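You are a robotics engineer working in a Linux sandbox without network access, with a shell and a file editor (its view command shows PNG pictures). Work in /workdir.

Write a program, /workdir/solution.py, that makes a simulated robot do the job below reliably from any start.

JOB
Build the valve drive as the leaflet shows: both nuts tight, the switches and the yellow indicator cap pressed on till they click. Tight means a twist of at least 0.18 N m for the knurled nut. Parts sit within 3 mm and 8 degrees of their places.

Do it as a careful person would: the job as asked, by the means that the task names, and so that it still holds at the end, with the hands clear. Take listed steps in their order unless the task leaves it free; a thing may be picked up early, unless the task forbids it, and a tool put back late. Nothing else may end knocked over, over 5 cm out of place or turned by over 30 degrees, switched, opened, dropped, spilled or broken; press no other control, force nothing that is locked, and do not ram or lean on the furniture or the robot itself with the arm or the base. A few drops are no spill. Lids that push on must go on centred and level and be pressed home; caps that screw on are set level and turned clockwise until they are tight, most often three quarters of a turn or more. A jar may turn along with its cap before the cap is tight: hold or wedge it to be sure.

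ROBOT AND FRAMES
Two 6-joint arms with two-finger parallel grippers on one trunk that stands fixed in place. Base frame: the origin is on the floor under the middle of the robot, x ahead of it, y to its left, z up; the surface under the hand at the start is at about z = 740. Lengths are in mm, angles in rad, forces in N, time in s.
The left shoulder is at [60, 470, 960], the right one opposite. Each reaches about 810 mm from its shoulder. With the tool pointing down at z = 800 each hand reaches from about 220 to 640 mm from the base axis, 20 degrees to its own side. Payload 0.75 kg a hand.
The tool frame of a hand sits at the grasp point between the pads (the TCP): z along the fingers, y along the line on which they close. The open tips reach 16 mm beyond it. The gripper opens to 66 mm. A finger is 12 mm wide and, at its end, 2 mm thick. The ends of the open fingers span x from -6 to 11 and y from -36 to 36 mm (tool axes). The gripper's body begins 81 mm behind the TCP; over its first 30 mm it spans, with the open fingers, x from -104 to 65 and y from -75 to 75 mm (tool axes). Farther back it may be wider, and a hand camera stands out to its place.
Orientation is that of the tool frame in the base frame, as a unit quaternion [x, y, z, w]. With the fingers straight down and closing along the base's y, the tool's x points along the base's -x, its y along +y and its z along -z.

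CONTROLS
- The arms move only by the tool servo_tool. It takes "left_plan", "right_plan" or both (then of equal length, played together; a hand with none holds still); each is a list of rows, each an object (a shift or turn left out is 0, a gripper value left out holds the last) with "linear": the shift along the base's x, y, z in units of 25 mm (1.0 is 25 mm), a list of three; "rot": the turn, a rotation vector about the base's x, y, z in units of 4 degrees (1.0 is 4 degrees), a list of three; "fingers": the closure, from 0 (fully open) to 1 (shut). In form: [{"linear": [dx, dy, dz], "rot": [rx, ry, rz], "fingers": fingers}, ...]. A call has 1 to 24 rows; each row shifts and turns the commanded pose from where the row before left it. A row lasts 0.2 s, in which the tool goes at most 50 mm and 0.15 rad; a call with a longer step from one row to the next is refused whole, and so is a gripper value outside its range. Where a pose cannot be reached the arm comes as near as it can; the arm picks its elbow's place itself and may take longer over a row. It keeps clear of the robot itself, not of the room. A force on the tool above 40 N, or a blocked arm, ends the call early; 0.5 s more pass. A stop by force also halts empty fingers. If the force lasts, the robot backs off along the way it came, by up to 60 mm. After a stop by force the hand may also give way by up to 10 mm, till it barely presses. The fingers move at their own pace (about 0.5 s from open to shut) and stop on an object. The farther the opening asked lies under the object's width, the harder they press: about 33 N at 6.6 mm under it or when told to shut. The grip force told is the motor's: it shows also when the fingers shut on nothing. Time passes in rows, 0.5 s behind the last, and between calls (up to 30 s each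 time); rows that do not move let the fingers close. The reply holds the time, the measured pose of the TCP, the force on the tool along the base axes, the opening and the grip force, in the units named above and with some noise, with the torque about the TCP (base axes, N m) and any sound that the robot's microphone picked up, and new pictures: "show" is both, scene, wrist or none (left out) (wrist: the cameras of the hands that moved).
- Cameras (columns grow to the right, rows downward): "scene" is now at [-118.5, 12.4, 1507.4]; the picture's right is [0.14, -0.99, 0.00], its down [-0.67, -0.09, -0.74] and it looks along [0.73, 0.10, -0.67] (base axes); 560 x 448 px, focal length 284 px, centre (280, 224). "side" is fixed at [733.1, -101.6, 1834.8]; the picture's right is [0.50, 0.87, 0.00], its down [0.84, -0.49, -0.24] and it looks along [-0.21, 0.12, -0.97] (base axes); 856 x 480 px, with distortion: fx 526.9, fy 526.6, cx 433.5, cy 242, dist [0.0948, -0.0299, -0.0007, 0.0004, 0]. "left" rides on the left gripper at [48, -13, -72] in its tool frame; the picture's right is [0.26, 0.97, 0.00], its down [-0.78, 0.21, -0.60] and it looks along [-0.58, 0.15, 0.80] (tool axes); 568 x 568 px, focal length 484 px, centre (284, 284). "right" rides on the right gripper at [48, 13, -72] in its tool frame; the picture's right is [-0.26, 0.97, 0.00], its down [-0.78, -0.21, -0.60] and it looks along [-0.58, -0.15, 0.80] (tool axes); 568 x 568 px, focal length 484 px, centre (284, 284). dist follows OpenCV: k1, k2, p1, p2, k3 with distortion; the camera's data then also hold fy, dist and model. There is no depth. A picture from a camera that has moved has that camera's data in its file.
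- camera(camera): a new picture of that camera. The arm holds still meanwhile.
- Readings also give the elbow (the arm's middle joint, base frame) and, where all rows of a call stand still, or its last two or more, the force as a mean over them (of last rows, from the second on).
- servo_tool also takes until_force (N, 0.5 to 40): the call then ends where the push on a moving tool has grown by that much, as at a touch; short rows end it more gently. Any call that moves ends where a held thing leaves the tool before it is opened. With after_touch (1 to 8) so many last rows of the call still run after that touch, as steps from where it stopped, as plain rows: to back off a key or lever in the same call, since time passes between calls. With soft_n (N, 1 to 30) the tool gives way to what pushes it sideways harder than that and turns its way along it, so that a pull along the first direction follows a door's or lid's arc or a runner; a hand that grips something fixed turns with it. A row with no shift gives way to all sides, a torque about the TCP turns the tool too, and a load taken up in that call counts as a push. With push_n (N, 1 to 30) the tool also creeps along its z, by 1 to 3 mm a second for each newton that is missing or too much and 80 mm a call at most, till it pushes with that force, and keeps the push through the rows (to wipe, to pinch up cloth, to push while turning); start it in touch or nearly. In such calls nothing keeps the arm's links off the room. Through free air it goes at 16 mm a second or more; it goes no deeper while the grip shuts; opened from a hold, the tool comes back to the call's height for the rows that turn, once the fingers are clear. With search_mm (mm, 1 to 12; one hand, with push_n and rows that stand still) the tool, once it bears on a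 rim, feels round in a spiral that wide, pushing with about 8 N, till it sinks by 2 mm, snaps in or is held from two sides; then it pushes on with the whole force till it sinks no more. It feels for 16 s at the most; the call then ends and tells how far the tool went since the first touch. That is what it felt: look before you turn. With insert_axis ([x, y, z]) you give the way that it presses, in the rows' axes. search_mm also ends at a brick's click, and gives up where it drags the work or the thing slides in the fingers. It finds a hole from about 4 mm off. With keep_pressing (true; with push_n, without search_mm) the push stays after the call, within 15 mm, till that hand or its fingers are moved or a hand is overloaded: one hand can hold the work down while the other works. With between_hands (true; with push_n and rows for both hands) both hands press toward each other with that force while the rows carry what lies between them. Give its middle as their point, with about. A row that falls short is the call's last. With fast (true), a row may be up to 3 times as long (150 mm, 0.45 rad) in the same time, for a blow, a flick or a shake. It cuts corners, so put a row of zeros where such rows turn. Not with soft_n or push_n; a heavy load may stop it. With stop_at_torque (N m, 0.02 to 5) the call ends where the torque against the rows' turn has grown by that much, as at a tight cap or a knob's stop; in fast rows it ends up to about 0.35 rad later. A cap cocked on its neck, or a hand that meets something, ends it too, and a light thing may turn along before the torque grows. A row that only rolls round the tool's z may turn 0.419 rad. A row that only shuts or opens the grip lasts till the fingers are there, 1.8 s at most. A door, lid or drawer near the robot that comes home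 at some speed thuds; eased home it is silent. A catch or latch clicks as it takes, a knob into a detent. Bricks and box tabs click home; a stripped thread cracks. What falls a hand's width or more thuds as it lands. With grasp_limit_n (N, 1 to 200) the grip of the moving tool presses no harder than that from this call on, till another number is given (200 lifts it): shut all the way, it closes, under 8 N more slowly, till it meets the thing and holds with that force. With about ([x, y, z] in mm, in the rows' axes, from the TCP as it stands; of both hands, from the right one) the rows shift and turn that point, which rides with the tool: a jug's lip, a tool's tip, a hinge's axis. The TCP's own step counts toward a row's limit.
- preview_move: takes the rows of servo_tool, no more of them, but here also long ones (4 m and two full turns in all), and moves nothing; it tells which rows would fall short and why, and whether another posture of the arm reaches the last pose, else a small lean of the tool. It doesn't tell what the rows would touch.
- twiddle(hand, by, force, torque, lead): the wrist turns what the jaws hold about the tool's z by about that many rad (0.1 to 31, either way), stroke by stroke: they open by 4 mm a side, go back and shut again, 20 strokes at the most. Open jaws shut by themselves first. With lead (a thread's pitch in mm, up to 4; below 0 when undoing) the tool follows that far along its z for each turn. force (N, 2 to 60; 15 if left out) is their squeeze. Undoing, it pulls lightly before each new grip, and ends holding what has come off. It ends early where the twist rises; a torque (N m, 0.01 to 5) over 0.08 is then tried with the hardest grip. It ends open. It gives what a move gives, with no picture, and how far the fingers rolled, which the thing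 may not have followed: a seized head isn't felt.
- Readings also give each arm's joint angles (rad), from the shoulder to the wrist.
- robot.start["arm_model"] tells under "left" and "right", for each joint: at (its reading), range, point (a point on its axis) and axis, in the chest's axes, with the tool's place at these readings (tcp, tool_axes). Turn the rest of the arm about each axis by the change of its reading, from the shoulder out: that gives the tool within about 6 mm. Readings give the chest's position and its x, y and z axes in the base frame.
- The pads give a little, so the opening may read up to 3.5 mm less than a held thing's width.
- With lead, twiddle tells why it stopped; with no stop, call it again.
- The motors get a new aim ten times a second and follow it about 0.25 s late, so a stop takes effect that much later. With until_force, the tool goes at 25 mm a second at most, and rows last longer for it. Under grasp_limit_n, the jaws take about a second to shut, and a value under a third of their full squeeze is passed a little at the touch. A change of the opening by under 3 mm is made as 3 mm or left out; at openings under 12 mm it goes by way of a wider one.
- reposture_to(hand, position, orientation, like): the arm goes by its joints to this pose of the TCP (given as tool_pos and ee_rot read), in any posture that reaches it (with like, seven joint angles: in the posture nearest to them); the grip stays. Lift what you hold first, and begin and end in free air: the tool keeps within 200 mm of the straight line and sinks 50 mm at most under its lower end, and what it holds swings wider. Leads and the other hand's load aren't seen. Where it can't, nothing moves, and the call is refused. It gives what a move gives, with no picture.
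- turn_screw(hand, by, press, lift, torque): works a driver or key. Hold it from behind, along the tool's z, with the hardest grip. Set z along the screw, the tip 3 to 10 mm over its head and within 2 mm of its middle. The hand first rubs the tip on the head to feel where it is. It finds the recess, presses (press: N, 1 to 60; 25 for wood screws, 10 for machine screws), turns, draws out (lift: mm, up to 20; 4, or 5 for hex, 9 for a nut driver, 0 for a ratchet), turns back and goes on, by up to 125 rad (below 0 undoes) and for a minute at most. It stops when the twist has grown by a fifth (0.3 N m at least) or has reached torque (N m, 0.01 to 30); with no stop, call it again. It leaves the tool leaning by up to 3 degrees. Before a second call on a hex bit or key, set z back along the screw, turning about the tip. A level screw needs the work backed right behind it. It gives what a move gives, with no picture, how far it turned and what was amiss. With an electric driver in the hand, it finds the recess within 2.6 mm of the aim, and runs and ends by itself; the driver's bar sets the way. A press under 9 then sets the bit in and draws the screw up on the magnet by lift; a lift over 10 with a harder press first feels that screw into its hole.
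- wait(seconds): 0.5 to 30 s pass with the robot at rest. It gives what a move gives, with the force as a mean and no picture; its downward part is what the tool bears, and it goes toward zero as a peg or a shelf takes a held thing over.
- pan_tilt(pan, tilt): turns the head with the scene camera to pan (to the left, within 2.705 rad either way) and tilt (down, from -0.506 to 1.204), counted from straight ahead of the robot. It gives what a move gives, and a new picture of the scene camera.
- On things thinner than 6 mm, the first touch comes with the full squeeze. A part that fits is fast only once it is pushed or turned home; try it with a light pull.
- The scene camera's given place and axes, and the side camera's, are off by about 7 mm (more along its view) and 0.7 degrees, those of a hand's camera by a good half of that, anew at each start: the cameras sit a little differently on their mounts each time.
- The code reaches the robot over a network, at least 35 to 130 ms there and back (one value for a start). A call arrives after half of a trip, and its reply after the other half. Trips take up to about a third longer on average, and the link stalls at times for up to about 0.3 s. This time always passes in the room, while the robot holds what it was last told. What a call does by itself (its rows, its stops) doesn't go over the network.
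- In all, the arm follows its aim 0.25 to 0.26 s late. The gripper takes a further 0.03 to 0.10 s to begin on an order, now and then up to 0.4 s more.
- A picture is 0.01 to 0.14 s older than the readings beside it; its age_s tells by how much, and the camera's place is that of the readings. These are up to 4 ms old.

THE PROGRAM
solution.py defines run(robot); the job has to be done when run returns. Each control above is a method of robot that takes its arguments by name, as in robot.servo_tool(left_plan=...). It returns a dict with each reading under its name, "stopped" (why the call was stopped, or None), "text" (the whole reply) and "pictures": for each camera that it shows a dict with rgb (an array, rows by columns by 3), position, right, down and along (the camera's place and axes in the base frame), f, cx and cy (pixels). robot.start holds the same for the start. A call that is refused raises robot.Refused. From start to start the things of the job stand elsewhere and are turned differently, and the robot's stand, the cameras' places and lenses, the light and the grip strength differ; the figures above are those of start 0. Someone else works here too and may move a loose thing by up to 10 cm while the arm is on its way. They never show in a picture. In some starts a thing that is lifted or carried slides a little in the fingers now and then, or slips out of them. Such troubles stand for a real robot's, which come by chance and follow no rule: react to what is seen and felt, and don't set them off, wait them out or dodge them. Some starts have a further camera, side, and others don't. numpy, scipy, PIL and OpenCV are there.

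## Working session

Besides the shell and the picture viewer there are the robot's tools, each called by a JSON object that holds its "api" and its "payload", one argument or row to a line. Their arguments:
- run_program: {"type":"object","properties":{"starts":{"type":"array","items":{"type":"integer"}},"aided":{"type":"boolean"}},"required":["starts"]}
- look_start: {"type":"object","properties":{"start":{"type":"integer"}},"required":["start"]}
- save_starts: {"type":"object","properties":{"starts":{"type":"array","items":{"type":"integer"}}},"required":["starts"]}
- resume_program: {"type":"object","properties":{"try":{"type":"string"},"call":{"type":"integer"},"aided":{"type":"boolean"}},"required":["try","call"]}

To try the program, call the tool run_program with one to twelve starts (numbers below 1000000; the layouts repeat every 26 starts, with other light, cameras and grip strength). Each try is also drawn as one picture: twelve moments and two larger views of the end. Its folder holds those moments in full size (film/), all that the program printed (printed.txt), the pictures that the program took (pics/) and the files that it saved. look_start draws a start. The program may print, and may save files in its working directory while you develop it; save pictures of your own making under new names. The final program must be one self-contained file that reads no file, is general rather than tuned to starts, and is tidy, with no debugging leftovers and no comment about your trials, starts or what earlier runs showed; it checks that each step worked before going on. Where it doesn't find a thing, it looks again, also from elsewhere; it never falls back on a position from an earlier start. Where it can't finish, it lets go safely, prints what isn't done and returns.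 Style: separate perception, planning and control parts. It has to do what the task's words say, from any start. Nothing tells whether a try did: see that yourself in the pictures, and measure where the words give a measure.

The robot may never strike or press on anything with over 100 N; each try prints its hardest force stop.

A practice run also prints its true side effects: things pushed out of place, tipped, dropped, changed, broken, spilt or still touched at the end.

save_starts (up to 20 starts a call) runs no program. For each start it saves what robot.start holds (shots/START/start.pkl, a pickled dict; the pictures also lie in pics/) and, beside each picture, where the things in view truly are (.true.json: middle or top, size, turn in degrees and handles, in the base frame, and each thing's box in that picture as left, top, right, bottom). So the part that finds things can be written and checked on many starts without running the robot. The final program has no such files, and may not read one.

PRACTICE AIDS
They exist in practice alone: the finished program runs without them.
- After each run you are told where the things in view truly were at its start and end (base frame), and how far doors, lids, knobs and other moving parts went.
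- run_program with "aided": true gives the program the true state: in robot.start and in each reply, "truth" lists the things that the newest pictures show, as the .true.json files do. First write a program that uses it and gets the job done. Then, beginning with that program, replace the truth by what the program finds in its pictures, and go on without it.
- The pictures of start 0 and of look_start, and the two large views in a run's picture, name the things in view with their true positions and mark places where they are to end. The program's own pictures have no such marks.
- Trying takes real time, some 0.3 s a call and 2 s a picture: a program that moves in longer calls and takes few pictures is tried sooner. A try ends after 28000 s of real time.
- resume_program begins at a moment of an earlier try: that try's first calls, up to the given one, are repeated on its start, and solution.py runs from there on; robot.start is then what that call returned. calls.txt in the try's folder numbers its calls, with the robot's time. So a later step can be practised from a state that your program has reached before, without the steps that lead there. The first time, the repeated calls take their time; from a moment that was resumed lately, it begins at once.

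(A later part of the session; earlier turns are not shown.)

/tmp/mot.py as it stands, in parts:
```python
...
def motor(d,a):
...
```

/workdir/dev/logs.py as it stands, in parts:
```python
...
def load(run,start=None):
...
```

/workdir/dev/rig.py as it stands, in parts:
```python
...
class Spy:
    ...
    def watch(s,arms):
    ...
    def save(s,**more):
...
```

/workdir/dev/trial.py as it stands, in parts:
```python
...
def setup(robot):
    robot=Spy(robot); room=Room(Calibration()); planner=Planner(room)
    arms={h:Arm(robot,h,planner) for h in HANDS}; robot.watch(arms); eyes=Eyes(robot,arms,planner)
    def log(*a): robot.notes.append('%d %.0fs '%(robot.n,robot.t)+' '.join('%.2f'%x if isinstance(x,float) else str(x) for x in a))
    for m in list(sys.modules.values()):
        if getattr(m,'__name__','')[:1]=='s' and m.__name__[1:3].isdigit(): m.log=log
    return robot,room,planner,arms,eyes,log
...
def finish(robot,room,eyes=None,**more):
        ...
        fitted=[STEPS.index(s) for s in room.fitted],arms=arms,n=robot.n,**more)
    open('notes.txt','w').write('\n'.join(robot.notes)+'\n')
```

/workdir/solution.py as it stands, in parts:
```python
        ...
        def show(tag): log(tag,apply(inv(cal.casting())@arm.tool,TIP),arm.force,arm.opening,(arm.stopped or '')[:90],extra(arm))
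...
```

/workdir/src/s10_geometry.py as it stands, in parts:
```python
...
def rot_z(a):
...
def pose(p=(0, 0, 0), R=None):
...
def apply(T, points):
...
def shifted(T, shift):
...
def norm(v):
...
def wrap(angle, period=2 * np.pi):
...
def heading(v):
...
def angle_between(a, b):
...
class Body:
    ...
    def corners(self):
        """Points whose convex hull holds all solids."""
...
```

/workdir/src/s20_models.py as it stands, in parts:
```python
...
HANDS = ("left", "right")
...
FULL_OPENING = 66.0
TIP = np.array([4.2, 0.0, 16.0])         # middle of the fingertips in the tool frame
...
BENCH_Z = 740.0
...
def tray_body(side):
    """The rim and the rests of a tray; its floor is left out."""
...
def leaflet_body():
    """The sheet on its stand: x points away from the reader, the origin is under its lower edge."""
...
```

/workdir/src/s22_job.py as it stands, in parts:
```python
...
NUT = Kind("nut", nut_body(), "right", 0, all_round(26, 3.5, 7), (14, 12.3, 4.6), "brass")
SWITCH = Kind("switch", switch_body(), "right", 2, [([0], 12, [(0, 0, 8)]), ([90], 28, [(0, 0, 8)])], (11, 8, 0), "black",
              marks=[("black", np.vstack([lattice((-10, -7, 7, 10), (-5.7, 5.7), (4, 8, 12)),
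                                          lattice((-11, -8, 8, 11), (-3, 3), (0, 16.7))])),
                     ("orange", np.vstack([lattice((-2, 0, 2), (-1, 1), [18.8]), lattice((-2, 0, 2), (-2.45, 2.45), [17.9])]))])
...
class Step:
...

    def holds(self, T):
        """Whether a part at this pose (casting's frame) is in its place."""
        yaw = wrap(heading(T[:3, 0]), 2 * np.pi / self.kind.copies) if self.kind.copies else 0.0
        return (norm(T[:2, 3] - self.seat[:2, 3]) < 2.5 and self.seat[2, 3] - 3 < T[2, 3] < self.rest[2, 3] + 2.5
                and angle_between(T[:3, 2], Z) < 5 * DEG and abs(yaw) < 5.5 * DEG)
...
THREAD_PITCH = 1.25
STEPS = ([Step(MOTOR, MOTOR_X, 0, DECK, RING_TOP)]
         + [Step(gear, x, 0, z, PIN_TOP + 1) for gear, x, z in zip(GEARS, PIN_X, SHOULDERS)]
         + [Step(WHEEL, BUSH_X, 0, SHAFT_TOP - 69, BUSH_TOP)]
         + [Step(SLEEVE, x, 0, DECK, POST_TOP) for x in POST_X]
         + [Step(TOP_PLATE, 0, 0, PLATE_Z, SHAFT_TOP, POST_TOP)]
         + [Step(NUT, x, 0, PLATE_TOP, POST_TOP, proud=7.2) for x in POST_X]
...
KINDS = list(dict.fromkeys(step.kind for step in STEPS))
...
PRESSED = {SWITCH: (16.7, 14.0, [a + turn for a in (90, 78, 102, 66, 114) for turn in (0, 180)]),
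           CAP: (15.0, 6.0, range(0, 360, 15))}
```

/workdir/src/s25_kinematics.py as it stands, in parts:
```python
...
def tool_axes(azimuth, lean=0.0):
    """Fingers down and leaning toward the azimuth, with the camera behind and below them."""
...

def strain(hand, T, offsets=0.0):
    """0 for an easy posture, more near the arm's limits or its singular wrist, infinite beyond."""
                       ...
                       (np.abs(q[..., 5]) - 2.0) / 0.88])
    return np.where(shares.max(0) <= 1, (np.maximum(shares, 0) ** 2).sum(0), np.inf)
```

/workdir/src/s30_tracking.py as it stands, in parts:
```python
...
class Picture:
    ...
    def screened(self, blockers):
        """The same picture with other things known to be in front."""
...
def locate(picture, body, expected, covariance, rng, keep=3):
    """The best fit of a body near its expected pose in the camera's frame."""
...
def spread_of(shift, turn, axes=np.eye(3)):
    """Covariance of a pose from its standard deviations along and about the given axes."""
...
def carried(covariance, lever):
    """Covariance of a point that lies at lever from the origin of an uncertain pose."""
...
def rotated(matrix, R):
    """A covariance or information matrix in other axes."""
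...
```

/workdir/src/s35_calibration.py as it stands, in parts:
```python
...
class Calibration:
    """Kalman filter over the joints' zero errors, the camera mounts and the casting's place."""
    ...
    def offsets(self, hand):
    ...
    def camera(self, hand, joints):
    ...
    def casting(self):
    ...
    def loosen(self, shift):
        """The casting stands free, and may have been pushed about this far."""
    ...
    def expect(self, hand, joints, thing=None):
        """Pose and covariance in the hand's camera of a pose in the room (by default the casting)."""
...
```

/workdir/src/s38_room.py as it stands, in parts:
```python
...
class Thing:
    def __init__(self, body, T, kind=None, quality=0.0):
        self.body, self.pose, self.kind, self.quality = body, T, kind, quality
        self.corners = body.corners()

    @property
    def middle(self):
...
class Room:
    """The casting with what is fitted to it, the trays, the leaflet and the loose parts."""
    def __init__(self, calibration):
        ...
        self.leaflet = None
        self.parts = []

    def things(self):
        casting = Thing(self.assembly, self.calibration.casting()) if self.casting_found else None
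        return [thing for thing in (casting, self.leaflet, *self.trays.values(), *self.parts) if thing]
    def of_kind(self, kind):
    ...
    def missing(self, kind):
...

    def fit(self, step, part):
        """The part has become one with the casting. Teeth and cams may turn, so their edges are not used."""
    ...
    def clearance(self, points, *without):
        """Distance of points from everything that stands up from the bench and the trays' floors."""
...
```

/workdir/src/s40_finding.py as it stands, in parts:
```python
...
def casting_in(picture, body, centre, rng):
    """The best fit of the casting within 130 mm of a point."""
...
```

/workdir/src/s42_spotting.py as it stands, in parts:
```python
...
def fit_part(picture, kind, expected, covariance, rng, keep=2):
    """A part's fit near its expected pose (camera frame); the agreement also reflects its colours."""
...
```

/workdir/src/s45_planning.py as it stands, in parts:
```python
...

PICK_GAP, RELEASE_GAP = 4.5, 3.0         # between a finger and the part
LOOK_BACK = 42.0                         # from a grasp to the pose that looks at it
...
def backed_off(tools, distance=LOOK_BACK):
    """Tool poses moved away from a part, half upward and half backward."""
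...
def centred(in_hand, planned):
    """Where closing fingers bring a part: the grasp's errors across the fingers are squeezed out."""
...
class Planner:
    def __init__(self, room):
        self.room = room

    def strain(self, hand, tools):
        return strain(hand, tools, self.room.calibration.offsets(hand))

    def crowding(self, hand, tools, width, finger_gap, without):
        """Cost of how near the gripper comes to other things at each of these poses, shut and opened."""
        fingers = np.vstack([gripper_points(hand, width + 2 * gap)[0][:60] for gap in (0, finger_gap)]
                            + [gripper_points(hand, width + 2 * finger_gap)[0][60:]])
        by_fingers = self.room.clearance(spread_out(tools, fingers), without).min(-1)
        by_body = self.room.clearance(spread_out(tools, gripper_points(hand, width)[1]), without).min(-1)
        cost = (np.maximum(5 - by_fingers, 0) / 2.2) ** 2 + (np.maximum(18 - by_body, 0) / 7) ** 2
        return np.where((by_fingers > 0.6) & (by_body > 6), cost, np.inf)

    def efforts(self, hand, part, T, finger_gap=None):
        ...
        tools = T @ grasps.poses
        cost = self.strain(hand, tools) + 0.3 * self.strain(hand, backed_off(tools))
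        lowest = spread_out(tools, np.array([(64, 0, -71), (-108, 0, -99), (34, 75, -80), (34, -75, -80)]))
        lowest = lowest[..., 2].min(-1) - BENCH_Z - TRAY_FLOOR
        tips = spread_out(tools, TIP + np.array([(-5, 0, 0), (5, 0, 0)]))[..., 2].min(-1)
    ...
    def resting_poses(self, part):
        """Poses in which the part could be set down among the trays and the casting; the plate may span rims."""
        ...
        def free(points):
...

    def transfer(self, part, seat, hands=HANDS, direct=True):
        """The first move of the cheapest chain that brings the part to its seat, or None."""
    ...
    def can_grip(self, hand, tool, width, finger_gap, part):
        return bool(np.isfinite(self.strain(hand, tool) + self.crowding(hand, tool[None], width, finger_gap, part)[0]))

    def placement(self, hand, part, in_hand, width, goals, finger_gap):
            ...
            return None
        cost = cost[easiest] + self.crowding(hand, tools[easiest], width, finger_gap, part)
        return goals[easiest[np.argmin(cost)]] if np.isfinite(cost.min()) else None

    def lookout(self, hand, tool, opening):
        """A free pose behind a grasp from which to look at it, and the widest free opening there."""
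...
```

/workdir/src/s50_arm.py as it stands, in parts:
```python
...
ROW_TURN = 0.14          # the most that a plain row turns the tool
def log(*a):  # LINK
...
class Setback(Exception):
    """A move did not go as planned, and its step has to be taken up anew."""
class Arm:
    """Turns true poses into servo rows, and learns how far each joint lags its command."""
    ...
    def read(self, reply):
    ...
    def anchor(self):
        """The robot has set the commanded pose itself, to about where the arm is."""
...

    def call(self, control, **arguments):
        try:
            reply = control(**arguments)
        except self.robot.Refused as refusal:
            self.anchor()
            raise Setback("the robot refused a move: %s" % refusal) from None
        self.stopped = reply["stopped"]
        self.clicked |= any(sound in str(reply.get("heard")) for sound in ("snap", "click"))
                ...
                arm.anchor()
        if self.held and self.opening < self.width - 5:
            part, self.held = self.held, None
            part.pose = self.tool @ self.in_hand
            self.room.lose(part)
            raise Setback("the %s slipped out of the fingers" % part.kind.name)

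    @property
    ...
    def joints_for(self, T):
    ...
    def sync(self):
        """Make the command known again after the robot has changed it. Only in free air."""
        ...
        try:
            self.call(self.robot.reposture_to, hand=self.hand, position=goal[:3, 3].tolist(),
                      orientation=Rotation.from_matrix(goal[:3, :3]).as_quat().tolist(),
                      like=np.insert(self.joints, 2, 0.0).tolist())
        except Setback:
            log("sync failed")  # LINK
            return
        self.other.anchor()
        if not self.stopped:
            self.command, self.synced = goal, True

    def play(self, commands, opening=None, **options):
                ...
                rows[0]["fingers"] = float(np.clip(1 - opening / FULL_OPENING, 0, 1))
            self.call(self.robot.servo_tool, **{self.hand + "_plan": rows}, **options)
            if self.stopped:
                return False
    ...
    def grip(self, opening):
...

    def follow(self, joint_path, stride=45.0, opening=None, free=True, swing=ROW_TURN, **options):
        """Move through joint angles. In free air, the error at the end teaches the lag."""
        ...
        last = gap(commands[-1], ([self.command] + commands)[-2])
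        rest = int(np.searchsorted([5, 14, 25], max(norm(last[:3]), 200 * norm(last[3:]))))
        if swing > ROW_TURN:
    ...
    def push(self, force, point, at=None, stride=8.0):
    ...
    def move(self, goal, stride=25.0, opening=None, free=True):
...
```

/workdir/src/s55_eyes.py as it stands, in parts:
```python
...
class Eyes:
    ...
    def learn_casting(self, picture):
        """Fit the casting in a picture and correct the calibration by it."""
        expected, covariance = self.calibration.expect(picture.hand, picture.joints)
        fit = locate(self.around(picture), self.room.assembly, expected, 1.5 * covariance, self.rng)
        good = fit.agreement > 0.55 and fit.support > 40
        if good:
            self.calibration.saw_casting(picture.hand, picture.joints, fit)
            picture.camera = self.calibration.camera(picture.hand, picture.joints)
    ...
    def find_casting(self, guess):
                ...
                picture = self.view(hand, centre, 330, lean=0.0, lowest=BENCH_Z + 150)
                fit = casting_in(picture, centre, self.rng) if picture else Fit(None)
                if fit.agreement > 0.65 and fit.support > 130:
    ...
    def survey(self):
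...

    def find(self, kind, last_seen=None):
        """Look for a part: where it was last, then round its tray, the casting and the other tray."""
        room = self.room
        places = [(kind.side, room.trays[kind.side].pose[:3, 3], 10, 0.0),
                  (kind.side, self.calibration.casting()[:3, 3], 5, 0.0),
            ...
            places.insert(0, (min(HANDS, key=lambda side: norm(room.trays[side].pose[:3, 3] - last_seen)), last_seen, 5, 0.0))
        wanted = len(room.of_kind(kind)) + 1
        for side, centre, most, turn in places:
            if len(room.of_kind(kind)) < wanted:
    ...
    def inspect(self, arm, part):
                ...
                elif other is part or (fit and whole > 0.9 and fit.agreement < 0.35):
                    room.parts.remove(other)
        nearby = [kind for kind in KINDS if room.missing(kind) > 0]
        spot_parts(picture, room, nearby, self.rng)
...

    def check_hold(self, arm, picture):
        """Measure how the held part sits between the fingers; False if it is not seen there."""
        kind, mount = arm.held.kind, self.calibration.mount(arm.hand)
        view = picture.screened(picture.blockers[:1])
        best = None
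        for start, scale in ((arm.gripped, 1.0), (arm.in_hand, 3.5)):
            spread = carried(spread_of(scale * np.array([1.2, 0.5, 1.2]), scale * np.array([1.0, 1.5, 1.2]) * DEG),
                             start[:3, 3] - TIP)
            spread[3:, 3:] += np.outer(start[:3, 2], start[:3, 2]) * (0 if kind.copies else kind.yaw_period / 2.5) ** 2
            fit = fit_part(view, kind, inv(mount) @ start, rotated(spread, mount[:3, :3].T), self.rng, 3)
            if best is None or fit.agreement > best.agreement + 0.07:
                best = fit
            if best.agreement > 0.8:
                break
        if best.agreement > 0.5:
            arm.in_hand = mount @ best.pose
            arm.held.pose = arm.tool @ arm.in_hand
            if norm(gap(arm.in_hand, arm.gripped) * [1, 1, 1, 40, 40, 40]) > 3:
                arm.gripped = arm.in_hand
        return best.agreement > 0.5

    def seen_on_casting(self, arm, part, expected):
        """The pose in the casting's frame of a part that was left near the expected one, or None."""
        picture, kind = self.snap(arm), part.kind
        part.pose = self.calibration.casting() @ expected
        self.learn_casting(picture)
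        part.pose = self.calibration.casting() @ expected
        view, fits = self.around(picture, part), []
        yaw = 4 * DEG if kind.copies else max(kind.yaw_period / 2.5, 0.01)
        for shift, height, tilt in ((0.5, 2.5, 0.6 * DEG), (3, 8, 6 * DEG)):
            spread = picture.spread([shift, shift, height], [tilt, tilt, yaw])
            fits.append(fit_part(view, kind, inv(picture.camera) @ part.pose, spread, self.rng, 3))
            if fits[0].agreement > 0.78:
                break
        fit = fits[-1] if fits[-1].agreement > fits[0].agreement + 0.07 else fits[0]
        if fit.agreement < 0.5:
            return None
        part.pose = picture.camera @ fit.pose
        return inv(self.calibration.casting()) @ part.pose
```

```bash
cd /workdir; python - <<'EOF'
def sub(f,a,b,cnt=1):
    s=open(f).read(); assert a in s,(f,a); open(f,'w').write(s.replace(a,b,cnt))
f='src/s50_arm.py'
sub(f,'''    def call(self, control, **arguments):
        try:
            reply = control(**arguments)
        except self.robot.Refused as refusal:
            self.anchor()
            raise Setback("the robot refused a move: %s" % refusal) from None
        self.stopped''','''    def take(self, reply):
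        self.stopped''')
sub(f,'''            self.call(self.robot.reposture_to, hand=self.hand, position=goal[:3, 3].tolist(),
                      orientation=Rotation.from_matrix(goal[:3, :3]).as_quat().tolist(),
                      like=np.insert(self.joints, 2, 0.0).tolist())
        except Setback:
            log("sync failed")  # LINK
            return
        self.other.anchor()
        if not self.stopped:
            self.command, self.synced = goal, True
''','''            reply = self.robot.reposture_to(hand=self.hand, position=goal[:3, 3].tolist(),
                                            orientation=Rotation.from_matrix(goal[:3, :3]).as_quat().tolist(),
                                            like=np.insert(self.joints, 2, 0.0).tolist())
        except self.robot.Refused:
            log("sync refused")  # LINK
            return
        self.command, self.synced = goal, True
        self.other.anchor()
        self.take(reply)
''')
sub(f,'''            self.call(self.robot.servo_tool, **{self.hand + "_plan": rows}, **options)
''','''            try:
                self.take(self.robot.servo_tool(**{self.hand + "_plan": rows}, **options))
            except self.robot.Refused as refusal:
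                self.anchor()
                raise Setback("the robot refused a move: %s" % refusal) from None
''')
# room
f='src/s38_room.py'
sub(f,'''        self.corners = body.corners()
''','''        self.corners = body.corners()
        self.fast = False                # screwed tight or clicked home
''')
sub(f,'''        self.parts = []

    def things''','''        self.parts = []
        self.lost = {}                   # by kind, where a part that has gone was last

    def things''')
sub(f,'''    def fit(self, step, part):''','''    def lose(self, part):
        self.parts.remove(part)
        self.lost[part.kind] = part.middle

    def on_casting(self, T):
        return inv(self.calibration.casting()) @ T

    def fit(self, step, part):''')
# kinematics slack
f='src/s25_kinematics.py'
sub(f,'def strain(hand, T, offsets=0.0):','def strain(hand, T, offsets, limit):')
sub(f,'shares.max(0) <= 1,','shares.max(0) <= limit,')
# planner
f='src/s45_planning.py'
sub(f,'''        self.room = room

    def strain(self, hand, tools):
        return strain(hand, tools, self.room.calibration.offsets(hand))

    def crowding(self, hand, tools, width, finger_gap, without):''','''        self.room = room
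        self.shunned = []                # (hand, tool pose) at which something has gone wrong

    def strain(self, hand, tools, lenient=False):
        cost = strain(hand, tools, self.room.calibration.offsets(hand), 1.15 if lenient else 1.0)
        for T in (T for shunned_hand, T in self.shunned if shunned_hand == hand):
            near = np.linalg.norm(tools[..., :3, 3] - T[:3, 3], axis=-1) < 12
            cost = cost + 2.0 * (near & ((tools[..., :3, :3] * T[:3, :3]).sum((-1, -2)) > 1 + 2 * np.cos(20 * DEG)))
        return cost

    def crowding(self, hand, tools, width, finger_gap, without, lenient=False):''')
sub(f,'''        return np.where((by_fingers > 0.6) & (by_body > 6), cost, np.inf)''','''        return np.where((by_fingers > 0.6 - lenient) & (by_body > 6 - 2 * lenient), cost, np.inf)''')
sub(f,'''        return bool(np.isfinite(self.strain(hand, tool) + self.crowding(hand, tool[None], width, finger_gap, part)[0]))''',
'''        crowding = self.crowding(hand, tool[None], width, finger_gap, part, True)[0]
        return bool(np.isfinite(self.strain(hand, tool, True) + crowding))''')
sub(f,'''        cost = self.strain(hand, tools) + 0.3 * self.strain(hand, backed_off(tools))
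        cost[tools[:, 2, 2] > -0.45] = np.inf
''','''        cost = self.strain(hand, tools, True) + 0.3 * self.strain(hand, backed_off(tools), True)
        cost[tools[:, 2, 2] > -0.35] = np.inf
''')
sub(f,'''self.crowding(hand, tools[easiest], width, finger_gap, part)
        return goals[easiest[np.argmin(cost)]] if np.isfinite(cost.min()) else None
''','''self.crowding(hand, tools[easiest], width, finger_gap, part, True)
        return goals[easiest[np.argmin(cost)]] if np.isfinite(cost.min()) else None

    def stroke(self, nut, seat):
        """The hand, the grasp and the clockwise angle of the best stroke for screwing a nut down, or None."""
        count, best = 48, (0.0, None)
        for hand, lean in itertools.product(HANDS, range(-16, 57, 8)):
            axes = [tool_axes(-2 * np.pi * i / count, lean * DEG) for i in range(count)]
            grasps = np.array([pose((4.5 + 5 * abs(np.sin(lean * DEG))) * Z - R @ TIP, R) for R in axes])
            cost = self.strain(hand, seat @ grasps)
            easy = cost < 1.2
            if easy.any():
                cost[easy] += self.crowding(hand, seat @ grasps[easy], 26, STROKE_GAP, nut)
            for first in range(count):
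                run = np.roll(cost, -first)[:count * 7 // 8]
                length = int(np.argmax(np.r_[run > 1.2, True]))
                merit = length * (1 - abs(lean) / 130) / (1 + 0.5 * run[:length].mean()) if length > 5 else 0.0
                if merit > best[0]:
                    best = merit, (hand, grasps[first], 2 * np.pi * (length - 1) / count)
        return best[1]

    def pressing(self, part):
        """The hand, its pose in the part's frame and its lowest point, to press a part home from above; or None."""
        height, opening, azimuths = PRESSED[part.kind]
        options = []
        for hand, (rank, azimuth), lean in itertools.product(HANDS, enumerate(azimuths), range(-24, 49, 8)):
            R, point = tool_axes(azimuth * DEG, lean * DEG), TIP + 4.5 * np.sign(lean) * X
            T = pose(height * Z - R @ point, R)
            cost = self.strain(hand, part.pose @ T) + 0.3 * self.strain(hand, backed_off(part.pose @ T))
            if np.isfinite(cost):
                cost += self.crowding(hand, (part.pose @ T)[None], opening, 0, part)[0]
                options.append((cost + (lean / 25) ** 2 + 0.15 * rank * (part.kind is SWITCH), (hand, T, point)))
        cost, best = min(options, key=lambda option: option[0], default=(np.inf, None))
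        return best if np.isfinite(cost) else None
''')
sub(f,'''PICK_GAP, RELEASE_GAP = 4.5, 3.0         # between a finger and the part''','''PICK_GAP, RELEASE_GAP, STROKE_GAP = 4.5, 3.0, 8.0        # between an opened finger and the part''')
# eyes
f='src/s55_eyes.py'
s=open(f).read()
sub(f,'''        expected, covariance = self.calibration.expect(picture.hand, picture.joints)
        fit = locate(self.around(picture), self.room.assembly, expected, 1.5 * covariance, self.rng)
        good = fit.agreement > 0.55 and fit.support > 40
''','''        expected, covariance = self.calibration.expect(picture.hand, picture.joints)
        fit = locate(self.around(picture), self.room.assembly, expected, 1.5 * covariance, self.rng)
        good = fit.agreement > 0.55 and fit.support > 40
        log("casting", good, fit.agreement, fit.support, (picture.camera[:3, :3] @ gap(fit.pose, expected).reshape(2, 3).T).T.ravel() * [1, 1, 1, 57, 57, 57])  # LINK
''')
sub(f,'''fit = casting_in(picture, centre, self.rng) if picture else Fit(None)''','''fit = casting_in(picture, self.room.assembly, centre, self.rng) if picture else Fit(None)''')
sub(f,'''    def find(self, kind, last_seen=None):
        """Look for a part: where it was last, then round its tray, the casting and the other tray."""
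        room = self.room
''','''    def find(self, kind):
        """Look for a part: where it was last, then round its tray, the casting and the other tray."""
        room, last_seen = self.room, self.room.lost.pop(kind, None)
''')
sub(f,'''        wanted = len(room.of_kind(kind)) + 1
''','''        wanted = len(room.of_kind(kind)) + (room.missing(kind) > 0)
''')
sub(f,'''                    room.parts.remove(other)
''','''                    room.lose(other)
''')
s=open(f).read(); i=s.index('    def check_hold(')
s=s[:i]+'''    def check_hold(self, arm, picture):
        """Measure how the held part sits between the fingers; False if it is not seen there."""
        kind, mount = arm.held.kind, self.calibration.mount(arm.hand)
        view, best = picture.screened(picture.blockers[:1]), Fit(None)
        for start, shift, swing in ((arm.gripped, 1.2, 1.5), (arm.in_hand, 4.0, 5.0), (arm.in_hand, 7.0, 20.0)):
            spread = spread_of([shift, 0.3 * shift, shift], np.array([0.7 * shift, swing, 0.8 * shift]) * DEG)
            spread = carried(spread, start[:3, 3] - TIP)
            spread[3:, 3:] += np.outer(start[:3, 2], start[:3, 2]) * (0 if kind.copies else kind.yaw_period / 2.5) ** 2
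            fit = fit_part(view, kind, inv(mount) @ start, rotated(spread, mount[:3, :3].T), self.rng, 3)
            best = fit if fit.agreement > best.agreement + 0.07 else best
            if best.agreement > 0.85 - 0.03 * shift:
                break
        log("in hand", best.agreement, None if best.pose is None else gap(mount @ best.pose, arm.gripped) * [1, 1, 1, 57, 57, 57], arm.opening)  # LINK
        if best.agreement > 0.5:
            arm.in_hand = mount @ best.pose
            arm.held.pose = arm.tool @ arm.in_hand
            if norm(gap(arm.in_hand, arm.gripped) * [1, 1, 1, 40, 40, 40]) > 3:
                arm.gripped = arm.in_hand
        return best.agreement > 0.5

    def seen_on_casting(self, picture, part, expected):
        """Fit the casting, and a part that was left on it at the expected pose (casting's frame)."""
        kind, best = part.kind, Fit(None)
        part.pose = self.calibration.casting() @ expected
        self.learn_casting(picture)
        part.pose = self.calibration.casting() @ expected
        view = self.around(picture, part)
        for shift, height, tilt, yaw in ((0.5, 0.7, 0.6, 4), (0.6, 7, 1, 10), (3, 8, 6, 10)):
            yaw = yaw * DEG if kind.copies else max(kind.yaw_period / 2.5, 0.01)
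            spread = picture.spread([shift, shift, height], [tilt * DEG, tilt * DEG, yaw])
            fit = fit_part(view, kind, inv(picture.camera) @ part.pose, spread, self.rng, 3)
            best = fit if fit.agreement > best.agreement + 0.06 else best
            if best.agreement > 0.8:
                break
        log("seen", best.agreement, None if best.pose is None else gap(self.room.on_casting(picture.camera @ best.pose), expected) * [1, 1, 1, 57, 57, 57])  # LINK
        if best.agreement > 0.5:
            part.pose = picture.camera @ best.pose
        return best.agreement > 0.5

    def check_on_casting(self, part, expected):
        """Look at a part that was left on the casting, if need be from elsewhere; it is lost if it does not show."""
        for arm in self.arms.values():
            if norm(apply(arm.tool, TIP) - part.middle) < 90 and self.seen_on_casting(self.snap(arm), part, expected):
                return
        for hand, turn in itertools.product(HANDS, (25, -25)):
            picture = self.view(hand, part.middle, 190, lean=10 * DEG, turn=turn * DEG, lowest=BENCH_Z + 110)
            if picture and self.seen_on_casting(picture, part, expected):
                return
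        self.room.lose(part)
'''
open(f,'w').write(s)
EOF
cat > /workdir/src/s60_handling.py <<'EOF'
from s55_eyes import *  # LINK

# =====================================================================================
# Control: picking parts up, setting them down and guiding them onto their seats
# =====================================================================================

HOVER = 5.0              # between a held part and the top of its guide


class Handler:
    def __init__(self, eyes):
        self.eyes, self.planner = eyes, eyes.planner
        self.room, self.calibration = eyes.room, eyes.calibration
        self.picked_at = None

    def pick(self, part, transfer):
        """Look at the part from behind the grasp, grip it and lift it."""
        arm, width = self.eyes.use(transfer.hand), transfer.width
        opening = min(width + 2 * PICK_GAP, FULL_OPENING)
        for _ in range(3):
            planned = part.pose @ transfer.grasp
            arm.travel(*self.planner.lookout(arm.hand, planned, opening))
            if not self.eyes.inspect(arm, part):
                self.fail(arm, planned, "the %s is not where it was" % part.kind.name)
            tool = part.pose @ transfer.grasp
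            log("look", gap(tool, planned) * [1, 1, 1, 57, 57, 57], part.quality)  # LINK
            if not self.planner.can_grip(arm.hand, tool, width, PICK_GAP, part):
                raise Setback("the %s cannot be gripped as planned" % part.kind.name)
            if norm(gap(tool, planned)[:3]) < 9:
                break
        arm.move(backed_off(tool, 30), opening=opening)
        if not (arm.move(tool, 12) and arm.settle(tool, side=1.3, height=1.0, turn=1.5 * DEG)):
            if arm.stopped or norm(apply(arm.tool, TIP) - apply(tool, TIP)) > 2.8:
                log("at grasp", gap(arm.tool, tool) * [1, 1, 1, 57, 57, 57], arm.force)  # LINK
                arm.move(backed_off(tool))
                self.fail(arm, tool, "the fingers did not get round the %s" % part.kind.name)
        in_hand = inv(arm.tool) @ part.pose
        arm.grip(0)
        log("closed", arm.opening, width, gap(arm.tool, tool) * [1, 1, 1, 57, 57, 57])  # LINK
        if not width - 4 < arm.opening < width + 2:
            arm.grip(opening)
            arm.move(backed_off(tool))
            self.fail(arm, tool, "the fingers did not close on the %s" % part.kind.name)
        arm.held, arm.width, part.fast, self.picked_at = part, width, False, arm.tool
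        arm.in_hand = arm.gripped = centred(in_hand, inv(transfer.grasp))
        arm.move(shifted(arm.tool, self.lift_for(part) * Z), 12)
        self.eyes.check_hold(arm, self.eyes.snap(arm))
        return arm

    def fail(self, arm, tool, reason):
        self.planner.shunned.append((arm.hand, tool))
        raise Setback(reason)

    def top(self):
        """Height of the assembly as it stands."""
        return float(self.room.assembly.corners()[:, 2].max())

    def lift_for(self, part):
        """How far a part has to go straight up to be free."""
        T = self.room.on_casting(part.pose)
        return max(self.top() + HOVER - T[2, 3], 12) if (np.abs(T[:2, 3]) < [115, 38]).all() else 28.0

    def release(self, arm, finger_gap):
        """Open the fingers and go back to where the part can be seen."""
        part, opening = arm.held, min(arm.width + 2 * finger_gap, FULL_OPENING)
        part.pose, arm.held = arm.tool @ arm.in_hand, None
        arm.grip(opening)
        T, wide = self.planner.lookout(arm.hand, arm.tool, opening)
        arm.move(T, 14)
        if wide > opening:
            arm.grip(wide)

    def placement(self, arm, goals, finger_gap):
        return self.planner.placement(arm.hand, arm.held, arm.in_hand, arm.width, goals, finger_gap)

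    def set_down(self, arm, goals):
        """Stand the held part in one of these poses, or else back where it came from."""
        part = arm.held
        for _ in range(3):
            goal, gripped = self.placement(arm, goals, PICK_GAP), arm.gripped
            if goal is None:
                goal = self.placement(arm, self.planner.resting_poses(part), PICK_GAP)
            tool = self.picked_at if goal is None else goal @ inv(arm.in_hand)
            arm.travel(shifted(tool, 22 * Z))
            self.eyes.check_hold(arm, self.eyes.snap(arm))
            if arm.gripped is gripped:
                break
        tool = tool if goal is None else goal @ inv(arm.in_hand)
        arm.move(shifted(tool, 5 * Z), 10)
        for depth in (1.5, 4.0, 6.5):
            arm.move(shifted(tool, -depth * Z), 4, free=False)
            log("down", depth, gap(arm.tool, tool) * [1, 1, 1, 57, 57, 57])  # LINK
            if arm.stopped or arm.tool[2, 3] > tool[2, 3] - depth + 1.5:
                break
        self.release(arm, PICK_GAP)

    def over(self, arm, rest, height):
        """The tool's pose with the held part at this height over its place (casting's frame)."""
        return self.calibration.casting() @ shifted(rest, (height - rest[2, 3]) * Z) @ inv(arm.in_hand)

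    def height(self, arm):
        return self.room.on_casting(arm.tool @ arm.in_hand)[2, 3]

    def look_down(self, arm):
        picture = self.eyes.snap(arm)
        self.eyes.check_hold(arm, picture)
        self.calibration.loosen(0.4)
        return self.eyes.learn_casting(picture)

    def bring_over(self, arm, step):
        """Carry the held part to high over its seat; the pose (casting's frame) in which it is to be put on."""
        for _ in range(4):
            goal, gripped = self.placement(arm, [self.calibration.casting() @ step.rest], RELEASE_GAP), arm.gripped
            if goal is None:
                raise Setback("the %s cannot be put on as it is held" % step.kind.name)
            rest = self.room.on_casting(goal)
            arm.travel(self.over(arm, rest, max(self.top() + 12, step.entries[0] + 22)))
            self.look_down(arm)
            if arm.gripped is gripped:
                break
        return rest

    def lower(self, arm, rest, height, stride, free=False):
        arm.move(self.over(arm, rest, height), stride, free=free)
        log("lower", height - rest[2, 3], gap(self.room.on_casting(arm.tool @ arm.in_hand), rest) * [1, 1, 1, 57, 57, 57], arm.force, arm.stopped or "")  # LINK

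    def thread(self, arm, step, rest, leeway):
        """Lower the held part onto its guides, helping it in where it catches; False if it stays caught."""
        floor, foot = rest[2, 3], arm.in_hand[:3, 3]
        stages = [(max(entry - 7, floor - 2), (entry - 1.5 + max(entry - 7, floor)) / 2, 4) for entry in step.entries]
        for height, passed, stride in stages + [(floor - 2, floor + 2.5, 8)]:
            if self.height(arm) > height + 2.8:
                self.lower(arm, rest, height, stride)
            if self.height(arm) > passed + leeway:
                arm.push(-8 * Z, foot)
                log("helped", gap(self.room.on_casting(arm.tool @ arm.in_hand), rest) * [1, 1, 1, 57, 57, 57], arm.force)  # LINK
                if self.height(arm) > passed + leeway:
                    return False
        return True

    def put_on(self, arm, step):
        """Guide the held part onto its place, trying anew beside where it catches. It stays in the fingers."""
        rest, gripped, hover = self.bring_over(arm, step), arm.gripped, step.entries[0] + HOVER
        for attempt in range(8):
            aimed = shifted(rest, (0, 0, 1.0, 1.0, 1.0, 1.8, 1.8, 1.8)[attempt] * rot_z(2.2 * attempt) @ X)
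            self.lower(arm, aimed, hover + 1, 10, True)
            self.look_down(arm)
            if arm.gripped is not gripped and norm(gap(self.over(arm, rest, hover), arm.tool)[3:]) > 5 * DEG:
                self.lower(arm, self.room.on_casting(arm.tool @ arm.in_hand), self.top() + 12, 12, True)
                rest, gripped = self.bring_over(arm, step), arm.gripped
                continue
            arm.settle(self.over(arm, aimed, hover), arm.in_hand[:3, 3], side=1.0, height=2.5)
            log("aim", attempt, gap(self.room.on_casting(arm.tool @ arm.in_hand), rest) * [1, 1, 1, 57, 57, 57])  # LINK
            arm.clicked = False
            done = self.thread(arm, step, aimed, 0.2 * attempt)
            self.calibration.loosen(0.5)
            if done:
                return
            self.lower(arm, aimed, hover + 6, 10)
            arm.sync()
        self.lower(arm, rest, self.top() + 12, 12, True)
        self.fail(arm, self.over(arm, rest, rest[2, 3]), "the %s does not go onto its seat" % step.kind.name)

    def free_hands(self):
        """Set down what is held, and take the fingers up out of whatever they are near."""
        for arm in self.eyes.arms.values():
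            if arm.held:
                arm.move(shifted(arm.tool, self.lift_for(arm.held) * Z), 12)
                self.set_down(arm, self.planner.resting_poses(arm.held))
            elif self.room.clearance(apply(arm.tool, arm.skin(arm.opening))).min() < 8:
                if arm.opening < FULL_OPENING - 1 and self.room.clearance(apply(arm.tool, arm.skin(arm.opening))).min() < 1:
                    arm.grip(arm.opening + 2 * RELEASE_GAP)
                arm.move(backed_off(arm.tool), 14)
EOF
cat > /workdir/src/s65_fastening.py <<'EOF'
from s60_handling import *  # LINK

# =====================================================================================
# Control: screwing the nuts tight and pressing parts home
# =====================================================================================

TIGHT = 0.42             # N m as read, well over what is asked and under what the fingers can give
MOST_TURNS = 9


class Fastener:
    def __init__(self, eyes):
        self.eyes, self.planner = eyes, eyes.planner
        self.room, self.calibration = eyes.room, eyes.calibration

    def push_home(self, arm, point, forces):
        """Press a point of the tool straight down, harder and harder, till a click is heard."""
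        at = arm.tool
        for force in forces:
            if arm.clicked:
                break
            arm.push(-force * Z, point, at, 6 if force < 36 else 30)
            log("push", force, gap(arm.tool, at) * [1, 1, 1, 57, 57, 57], arm.force, arm.clicked, (arm.stopped or "")[:60])  # LINK
        arm.push(-1 * Z, point, stride=15)
        self.calibration.loosen(1.0)
        return arm.clicked

    def press_held(self, arm):
        arm.held.fast = self.push_home(arm, arm.in_hand[:3, 3], (14, 21, 27, 32))

    def press(self, step, part):
        """Press a part home with the fingertips on its top."""
        plan = self.planner.pressing(part)
        if plan is None:
            raise Setback("the %s cannot be reached from above" % part.kind.name)
        hand, touch, point = plan
        arm, place = self.eyes.use(hand), self.room.on_casting(part.pose)
        arm.travel(*self.planner.lookout(hand, part.pose @ touch, 40))
        self.eyes.seen_on_casting(self.eyes.snap(arm), part, place)
        tool = part.pose @ touch
        arm.move(shifted(tool, 8 * Z), 12, PRESSED[part.kind][1])
        arm.settle(shifted(tool, 6 * Z), point, side=1.0, height=2.5)
        arm.clicked = False
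        arm.move(shifted(tool, -2 * Z), 4, free=False)
        part.fast = self.push_home(arm, point, (18, 26, 32, 44, 58))
        arm.move(backed_off(tool), 14, free=False)
        arm.grip(FULL_OPENING)
        if not part.fast:
            self.planner.shunned.append((hand, tool))
            raise Setback("the %s did not click" % part.kind.name)

    @staticmethod
    def twist(arm):
        """The clockwise torque on what the fingers hold, going by the wrist's own motor."""
        axis = arm.tool[:3, 2]
        return float(arm.torque @ axis / axis[2])

    def snug(self, arm, tool_at):
        """Turn on in small steps while the twist rises; the angle turned, and whether the nut is tight."""
        for angle in np.arange(5, 41, 5) * DEG:
            arm.follow([arm.joints_for(tool_at(angle))], free=False, rest=2)
            log("snug", angle / DEG, self.twist(arm), arm.torque * 10, arm.opening)  # LINK
            if self.twist(arm) > TIGHT or (angle > 12 * DEG and self.twist(arm) < 0.15):
                break
        return angle, self.twist(arm) > TIGHT

    def tighten(self, step, nut):
        """Screw a nut down stroke by stroke till it is tight."""
        plan = self.planner.stroke(nut, self.calibration.casting() @ step.seat)
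        if plan is None:
            raise Setback("the nut cannot be turned")
        hand, grasp, span = plan
        arm, opening = self.eyes.use(hand), 26 + 2 * STROKE_GAP
        low, high = step.seat[2, 3], step.rest[2, 3]
        height = np.clip(self.room.on_casting(nut.pose)[2, 3], low, high)
        log("stroke", hand, span / DEG, angle_between(grasp[:3, 2], -Z) / DEG)  # LINK

        def nut_at(angle):
            return pose([*step.seat[:2, 3], max(height - THREAD_PITCH * angle / (2 * np.pi), low)], rot_z(-angle))

        def tool_at(angle):
            return self.calibration.casting() @ nut_at(angle) @ grasp

        def path(first, last):
            return [arm.joints_for(tool_at(a)) for a in np.linspace(first, last, int(abs(last - first) / 0.08) + 2)[1:]]
        arm.travel(*self.planner.lookout(hand, tool_at(0), opening))
        total, looked, resisting = 0.0, -np.inf, False
        while total < MOST_TURNS * 2 * np.pi:
            if total - looked > 0.9 * np.pi:
                if not self.eyes.seen_on_casting(self.eyes.snap(arm), nut, nut_at(0)):
                    break
                height, looked = np.clip(self.room.on_casting(nut.pose)[2, 3], low, high), total
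            if total == 0:
                arm.move(tool_at(0), 12, opening)
            arm.settle(tool_at(0), side=1.3, height=1.3, turn=2 * DEG)
            arm.grip(0)
            if not 21 < arm.opening < 28:
                break
            angle, nut.fast = self.snug(arm, tool_at) if resisting or height < low + 0.6 else (0.0, False)
            if not nut.fast and angle < span:
                arm.follow(path(angle, span), 25, free=False, stop_at_torque=0.25)
                resisting = bool(arm.stopped) or self.twist(arm) > 0.2
                turn = heading(self.room.on_casting(arm.tool)[:3, 1]) - heading((nut_at(span) @ grasp)[:3, 1])
                angle = span - turn % (2 * np.pi) if arm.stopped and abs(wrap(turn)) > 0.1 else span
                log("turned", angle / DEG, height - low, self.twist(arm), arm.force, gap(arm.tool, tool_at(angle)) * [1, 1, 1, 57, 57, 57], (arm.stopped or "")[:70])  # LINK
            arm.grip(opening)
            self.calibration.loosen(0.6)
            if nut.fast:
                nut.pose = self.calibration.casting() @ step.seat
                break
            arm.sync()
            back = path(angle, 0)
            height, total = nut_at(angle)[2, 3], total + max(angle, 0.5)
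            arm.follow(back, swing=0.3)
        arm.grip(opening)
        arm.move(backed_off(arm.tool), 14)
        if not nut.fast:
            self.planner.shunned.append((hand, tool_at(span / 2)))
            raise Setback("the nut did not come tight")
EOF
cat > /workdir/src/s70_building.py <<'EOF'
from s65_fastening import *  # LINK

# =====================================================================================
# The job, step by step
# =====================================================================================

MOST_MOVES = 16          # for one step of the leaflet


class Builder:
    def __init__(self, robot):
        self.room = Room(Calibration())
        self.planner = Planner(self.room)
        self.arms = both_arms(robot, self.planner)
        self.eyes = Eyes(robot, self.arms, self.planner)
        self.handler, self.fastener = Handler(self.eyes), Fastener(self.eyes)

    def candidates(self, step):
        """The parts that could serve for the step, the nearest to its seat first."""
        room, kind = self.room, step.kind
        if kind in room.lost or not room.of_kind(kind):
            self.eyes.find(kind)
        if not room.of_kind(kind):
            raise Setback("the %s was not found" % kind.name)
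        return sorted(room.of_kind(kind), key=lambda part: norm(room.on_casting(part.pose)[:3, 3] - step.seat[:3, 3]))

    def bring(self, step, parts):
        """Move one of the parts onto the step's seat, or to where a better grasp can be had."""
        for part in parts:
            transfer = self.planner.transfer(part, self.room.calibration.casting() @ step.rest)
            if transfer:
                break
        else:
            self.room.lose(parts[0])
            raise Setback("no hand can bring the %s to its seat" % step.kind.name)
        log("transfer", transfer.hand, transfer.seated, "lean", angle_between((part.pose @ transfer.grasp)[:3, 2], -Z) / DEG, part.middle)  # LINK
        arm = self.handler.pick(part, transfer)
        if not transfer.seated:
            self.handler.set_down(arm, [transfer.goal])
            return
        self.handler.put_on(arm, step)
        if part.kind in PRESSED:
            self.fastener.press_held(arm)
        self.handler.release(arm, RELEASE_GAP)
        part.pose = self.room.calibration.casting() @ (step.seat if part.fast else step.rest)

    def advance(self, step):
        """Make the next move of a step; True once the step is seen to be done."""
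        room, parts = self.room, self.candidates(step)
        part, place = parts[0], room.on_casting(parts[0].pose)
        if not step.holds(place):
            self.bring(step, parts)
            return False
        self.eyes.check_on_casting(part, pose([*step.seat[:2, 3], place[2, 3]]))
        if part not in room.parts or not step.holds(room.on_casting(part.pose)):
            raise Setback("the %s is not in its place" % part.kind.name)
        if part.kind is NUT and not part.fast:
            self.fastener.tighten(step, part)
        elif part.kind in PRESSED and not part.fast:
            self.fastener.press(step, part)
        else:
            room.fit(step, part)
        return step in room.fitted

    def carry_out(self, step):
        reason = "the %s does not stay in its place" % step.kind.name
        log("==", step.kind.name)  # LINK
        for _ in range(MOST_MOVES):
            try:
                self.handler.free_hands()
                if self.advance(step):
                    return
            except Setback as setback:
                reason = str(setback)
                log("SETBACK", reason)  # LINK
        raise Setback(reason)

    def withdraw(self):
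        """Leave both hands empty and clear of the work."""
        for _ in range(3):
            try:
                self.handler.free_hands()
                for arm in self.arms.values():
                    self.eyes.park(arm)
                return
            except Setback as setback:
                print("While withdrawing:", setback)

    def build(self):
        try:
            self.eyes.survey()
            for step in STEPS:
                self.carry_out(step)
        except Setback as setback:
            print("Stopped:", setback)
        finally:
            self.withdraw()
        undone = [step.kind.name for step in STEPS if step not in self.room.fitted]
        print("Not done: " + ", ".join(undone) if undone else "The valve drive is built.")


def run(robot):
    Builder(robot).build()
EOF
cd /workdir; python - <<'EOF'
def sub(f,a,b,cnt=1):
    s=open(f).read(); assert a in s,(f,a); open(f,'w').write(s.replace(a,b,cnt))
f='src/s50_arm.py'
sub(f,'free=True, swing=ROW_TURN, **options):','free=True, swing=ROW_TURN, rest=0, **options):')
sub(f,'rest = int(np.searchsorted([5, 14, 25], max(norm(last[:3]), 200 * norm(last[3:]))))','rest = max(rest, int(np.searchsorted([5, 14, 25], max(norm(last[:3]), 200 * norm(last[3:])))))')
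EOF
```

```text
(no output)
```

```bash
cd /workdir; python - <<'EOF'
def sub(f,a,b,cnt=1):
    s=open(f).read(); assert a in s,(f,a); open(f,'w').write(s.replace(a,b,cnt))
sub('src/s50_arm.py','''        if self.held and self.opening < self.width - 5:
            part, self.held = self.held, None
            part.pose = self.tool @ self.in_hand
            self.room.lose(part)
            raise Setback("the %s slipped out of the fingers" % part.kind.name)
''','''        part = self.held
        if part:
            part.pose = self.tool @ self.in_hand
            if self.opening < self.width - 5:
                self.held = None
                self.room.lose(part)
                raise Setback("the %s slipped out of the fingers" % part.kind.name)
''')
sub('src/s55_eyes.py','''        if arm.held:
            arm.held.pose = arm.tool @ arm.in_hand
        greys''','''        greys''')
sub('src/s22_job.py','''    def holds(self, T):
        """Whether a part at this pose (casting's frame) is in its place."""
        yaw = wrap(heading(T[:3, 0]), 2 * np.pi / self.kind.copies) if self.kind.copies else 0.0
''','''    def holds(self, T):
        """Whether a part at this pose (casting's frame) is in its place, fastened or not."""
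        yaw = wrap(heading(T[:3, 0]), 2 * np.pi / self.kind.copies) if self.kind.copies else 0.0
''')
sub('src/s70_building.py','''        if part.kind is NUT and not part.fast:
''','''        if part.kind is NUT and not (part.fast and room.on_casting(part.pose)[2, 3] < step.seat[2, 3] + 2):
''')
sub('dev/trial.py',"arms={h:Arm(robot,h,planner) for h in HANDS}","arms=both_arms(robot,planner)")
EOF
cat > dev/full.py <<'EOF'
"dev run of the whole builder with logs"
from rig import *
import resource
def attach(robot,B):
    robot.watch(B.arms); robot.B=B; robot.marks={}
    def log(*a):
        line='%d %.0fs '%(robot.n,robot.t)+' '.join('%.2f'%x if isinstance(x,float) else str(x) for x in a)
        robot.notes.append(line)
        with open('notes.txt','a') as f: f.write(line+'\n')
        if a[0] in('==','SETBACK'): robot.marks[robot.n]=state(B)
    for m in list(sys.modules.values()):
        if getattr(m,'__name__','')[:1]=='s' and m.__name__[1:3].isdigit(): m.log=log
    return log
def state(B):
    room=B.room
    return copy.deepcopy(dict(cal=room.calibration.__dict__,trays={k:t.pose for k,t in room.trays.items()},leaflet=room.leaflet.pose if room.leaflet else None,
        parts=[(q.kind.name,q.pose,q.quality,q.fast) for q in room.parts],fitted=[STEPS.index(s) for s in room.fitted],greys=B.eyes.greys,
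        lost={k.name:v for k,v in room.lost.items()},picked_at=B.handler.picked_at,
        arms={h:dict({k:v for k,v in a.__dict__.items() if k in('command','synced','bias','width','gripped','in_hand')},held=room.parts.index(a.held) if a.held in room.parts else None) for h,a in B.arms.items()}))
def put(B,S):
    room=B.room; room.calibration.__dict__.update(S['cal']); by={k.name:k for k in KINDS}; room.casting_found=True
    room.trays={k:Thing(tray_body(k),T,quality=.8) for k,T in S['trays'].items()}; room.leaflet=Thing(leaflet_body(),S['leaflet'])
    for n,T,q,fast in S['parts']: room.parts.append(Thing(by[n].body,T,by[n],q)); room.parts[-1].fast=fast
    for i in S['fitted']:
        p=Thing(STEPS[i].kind.body,pose(),STEPS[i].kind); room.parts.append(p); room.fit(STEPS[i],p)
    for h,a in B.arms.items():
        s=dict(S['arms'][h]); held=s.pop('held'); a.__dict__.update(s); a.held=None if held is None else room.parts[held]
    B.eyes.greys=S['greys']; room.lost={by[k]:v for k,v in S['lost'].items()}; B.handler.picked_at=S['picked_at']
def go(robot,resume=None,last=len(STEPS),limit=2200):
    robot=Spy(robot); B=Builder(robot); log=attach(robot,B); why=''; t0=time.time()
    adv=B.advance
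    def advance(step):
        if robot.t>limit: raise RuntimeError('time')
        return adv(step)
    B.advance=advance
    try:
        if resume:
            D=pickle.load(open('/workdir/runs/%s/log.pkl'%resume[0],'rb')); put(B,D['marks'][resume[1]]); robot.n=resume[1]
        else:
            B.eyes.survey(); log('survey',' '.join('%s:%.2f'%(p.kind.name[:8],p.quality) for p in B.room.parts))
        for step in STEPS[:last]:
            if step not in B.room.fitted: B.carry_out(step)
    except Setback as s: why=str(s)
    except Exception: why=traceback.format_exc()[-400:]; log(why)
    robot.marks[robot.n]=state(B)
    try: B.withdraw()
    except Exception: why+=traceback.format_exc()[-200:]
    robot.save(marks=robot.marks,**{'final':state(B)})
    print('fitted',len(B.room.fitted),'setbacks',sum('SETBACK' in n for n in robot.notes),'%.0fs'%robot.t,'cpu %.0f'%time.process_time(),'MB',resource.getrusage(resource.RUSAGE_SELF).ru_maxrss//1024,why)
EOF
cat > solution.py <<'EOF'
import sys; sys.path.insert(0,'/workdir/dev')
from full import *
def run(robot): go(robot)
EOF
cat > /tmp/st.py <<'EOF'
import sys,time; sys.path.insert(0,'/workdir/tools')
from plan_test import *
from s70_building import *
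for s in range(26):
    room=room_of(s); P=Planner(room); out=[]; t0=time.time(); C=room.calibration.casting()
    for step in STEPS:
        part=Thing(step.kind.body,C@step.seat,step.kind); room.parts.append(part)
        if step.kind is NUT:
            r=P.stroke(part,part.pose); out.append('X' if r is None else '%s%d/%d'%(r[0][0],angle_between(r[1][:3,2],-Z)/DEG+.5,r[2]/DEG))
        if step.kind in PRESSED:
            r=P.pressing(part); out.append('X' if r is None else '%s%d'%(r[0][0],angle_between(r[1][:3,2],-Z)/DEG+.5))
        room.fit(step,part)
    print(s,'%.0fs'%(time.time()-t0),' '.join(out),end=' | ',flush=True)
EOF
python /tmp/st.py; python -m pyflakes --version; free -m
```

```text
0 1s r0/307 l40/37 l24 l16 l24 | 1 1s l40/105 l0/307 l0 l8 l0 | 2 1s l0/307 l0/307 l0 l0 l0 | 3 1s l0/307 r40/90 l16 l16 l24 | 4 0s r0/307 X r32 l32 l40 | 5 1s l0/307 l40/45 l24 l24 l24 | 6 0s r40/82 l16/157 r32 r24 l24 | 7 1s r48/75 r0/307 r24 r16 r8 | 8 1s l40/112 l0/307 l0 l0 l0 | 9 1s l0/307 l8/165 l0 l0 l0 | 10 1s l0/307 r0/307 l16 l16 r16 | 11 1s l0/307 l16/142 l8 l0 l8 | 12 1s l0/307 l24/112 l0 l0 l8 | 13 1s l40/90 l0/307 l16 l8 l0 | 14 0s l0/307 l40/37 l24 l24 l32 | 15 1s l48/75 r0/307 l32 l40 r16 | 16 1s l40/90 l0/307 l0 l8 l0 | 17 1s l0/307 X r24 l24 l32 | 18 0s r24/127 X l40 l40 l40 | 19 1s r0/307 l24/105 l24 l16 l16 | 20 1s r40/105 l0/307 r16 r8 r8 | 21 1s l24/135 l0/307 l0 l0 l0 | 22 1s r0/307 r40/45 r24 l32 r32 | 23 1s l0/307 l24/142 l0 l0 l0 | 24 1s r16/142 r0/307 r0 r0 r0 | 25 1s l0/307 l0/307 l0 l0 l0 |                total        used        free      shared  buff/cache   available
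Mem:            3984         337        3589          13         278        3647
Swap:              0           0           0
python3.13: No module named pyflakes
```

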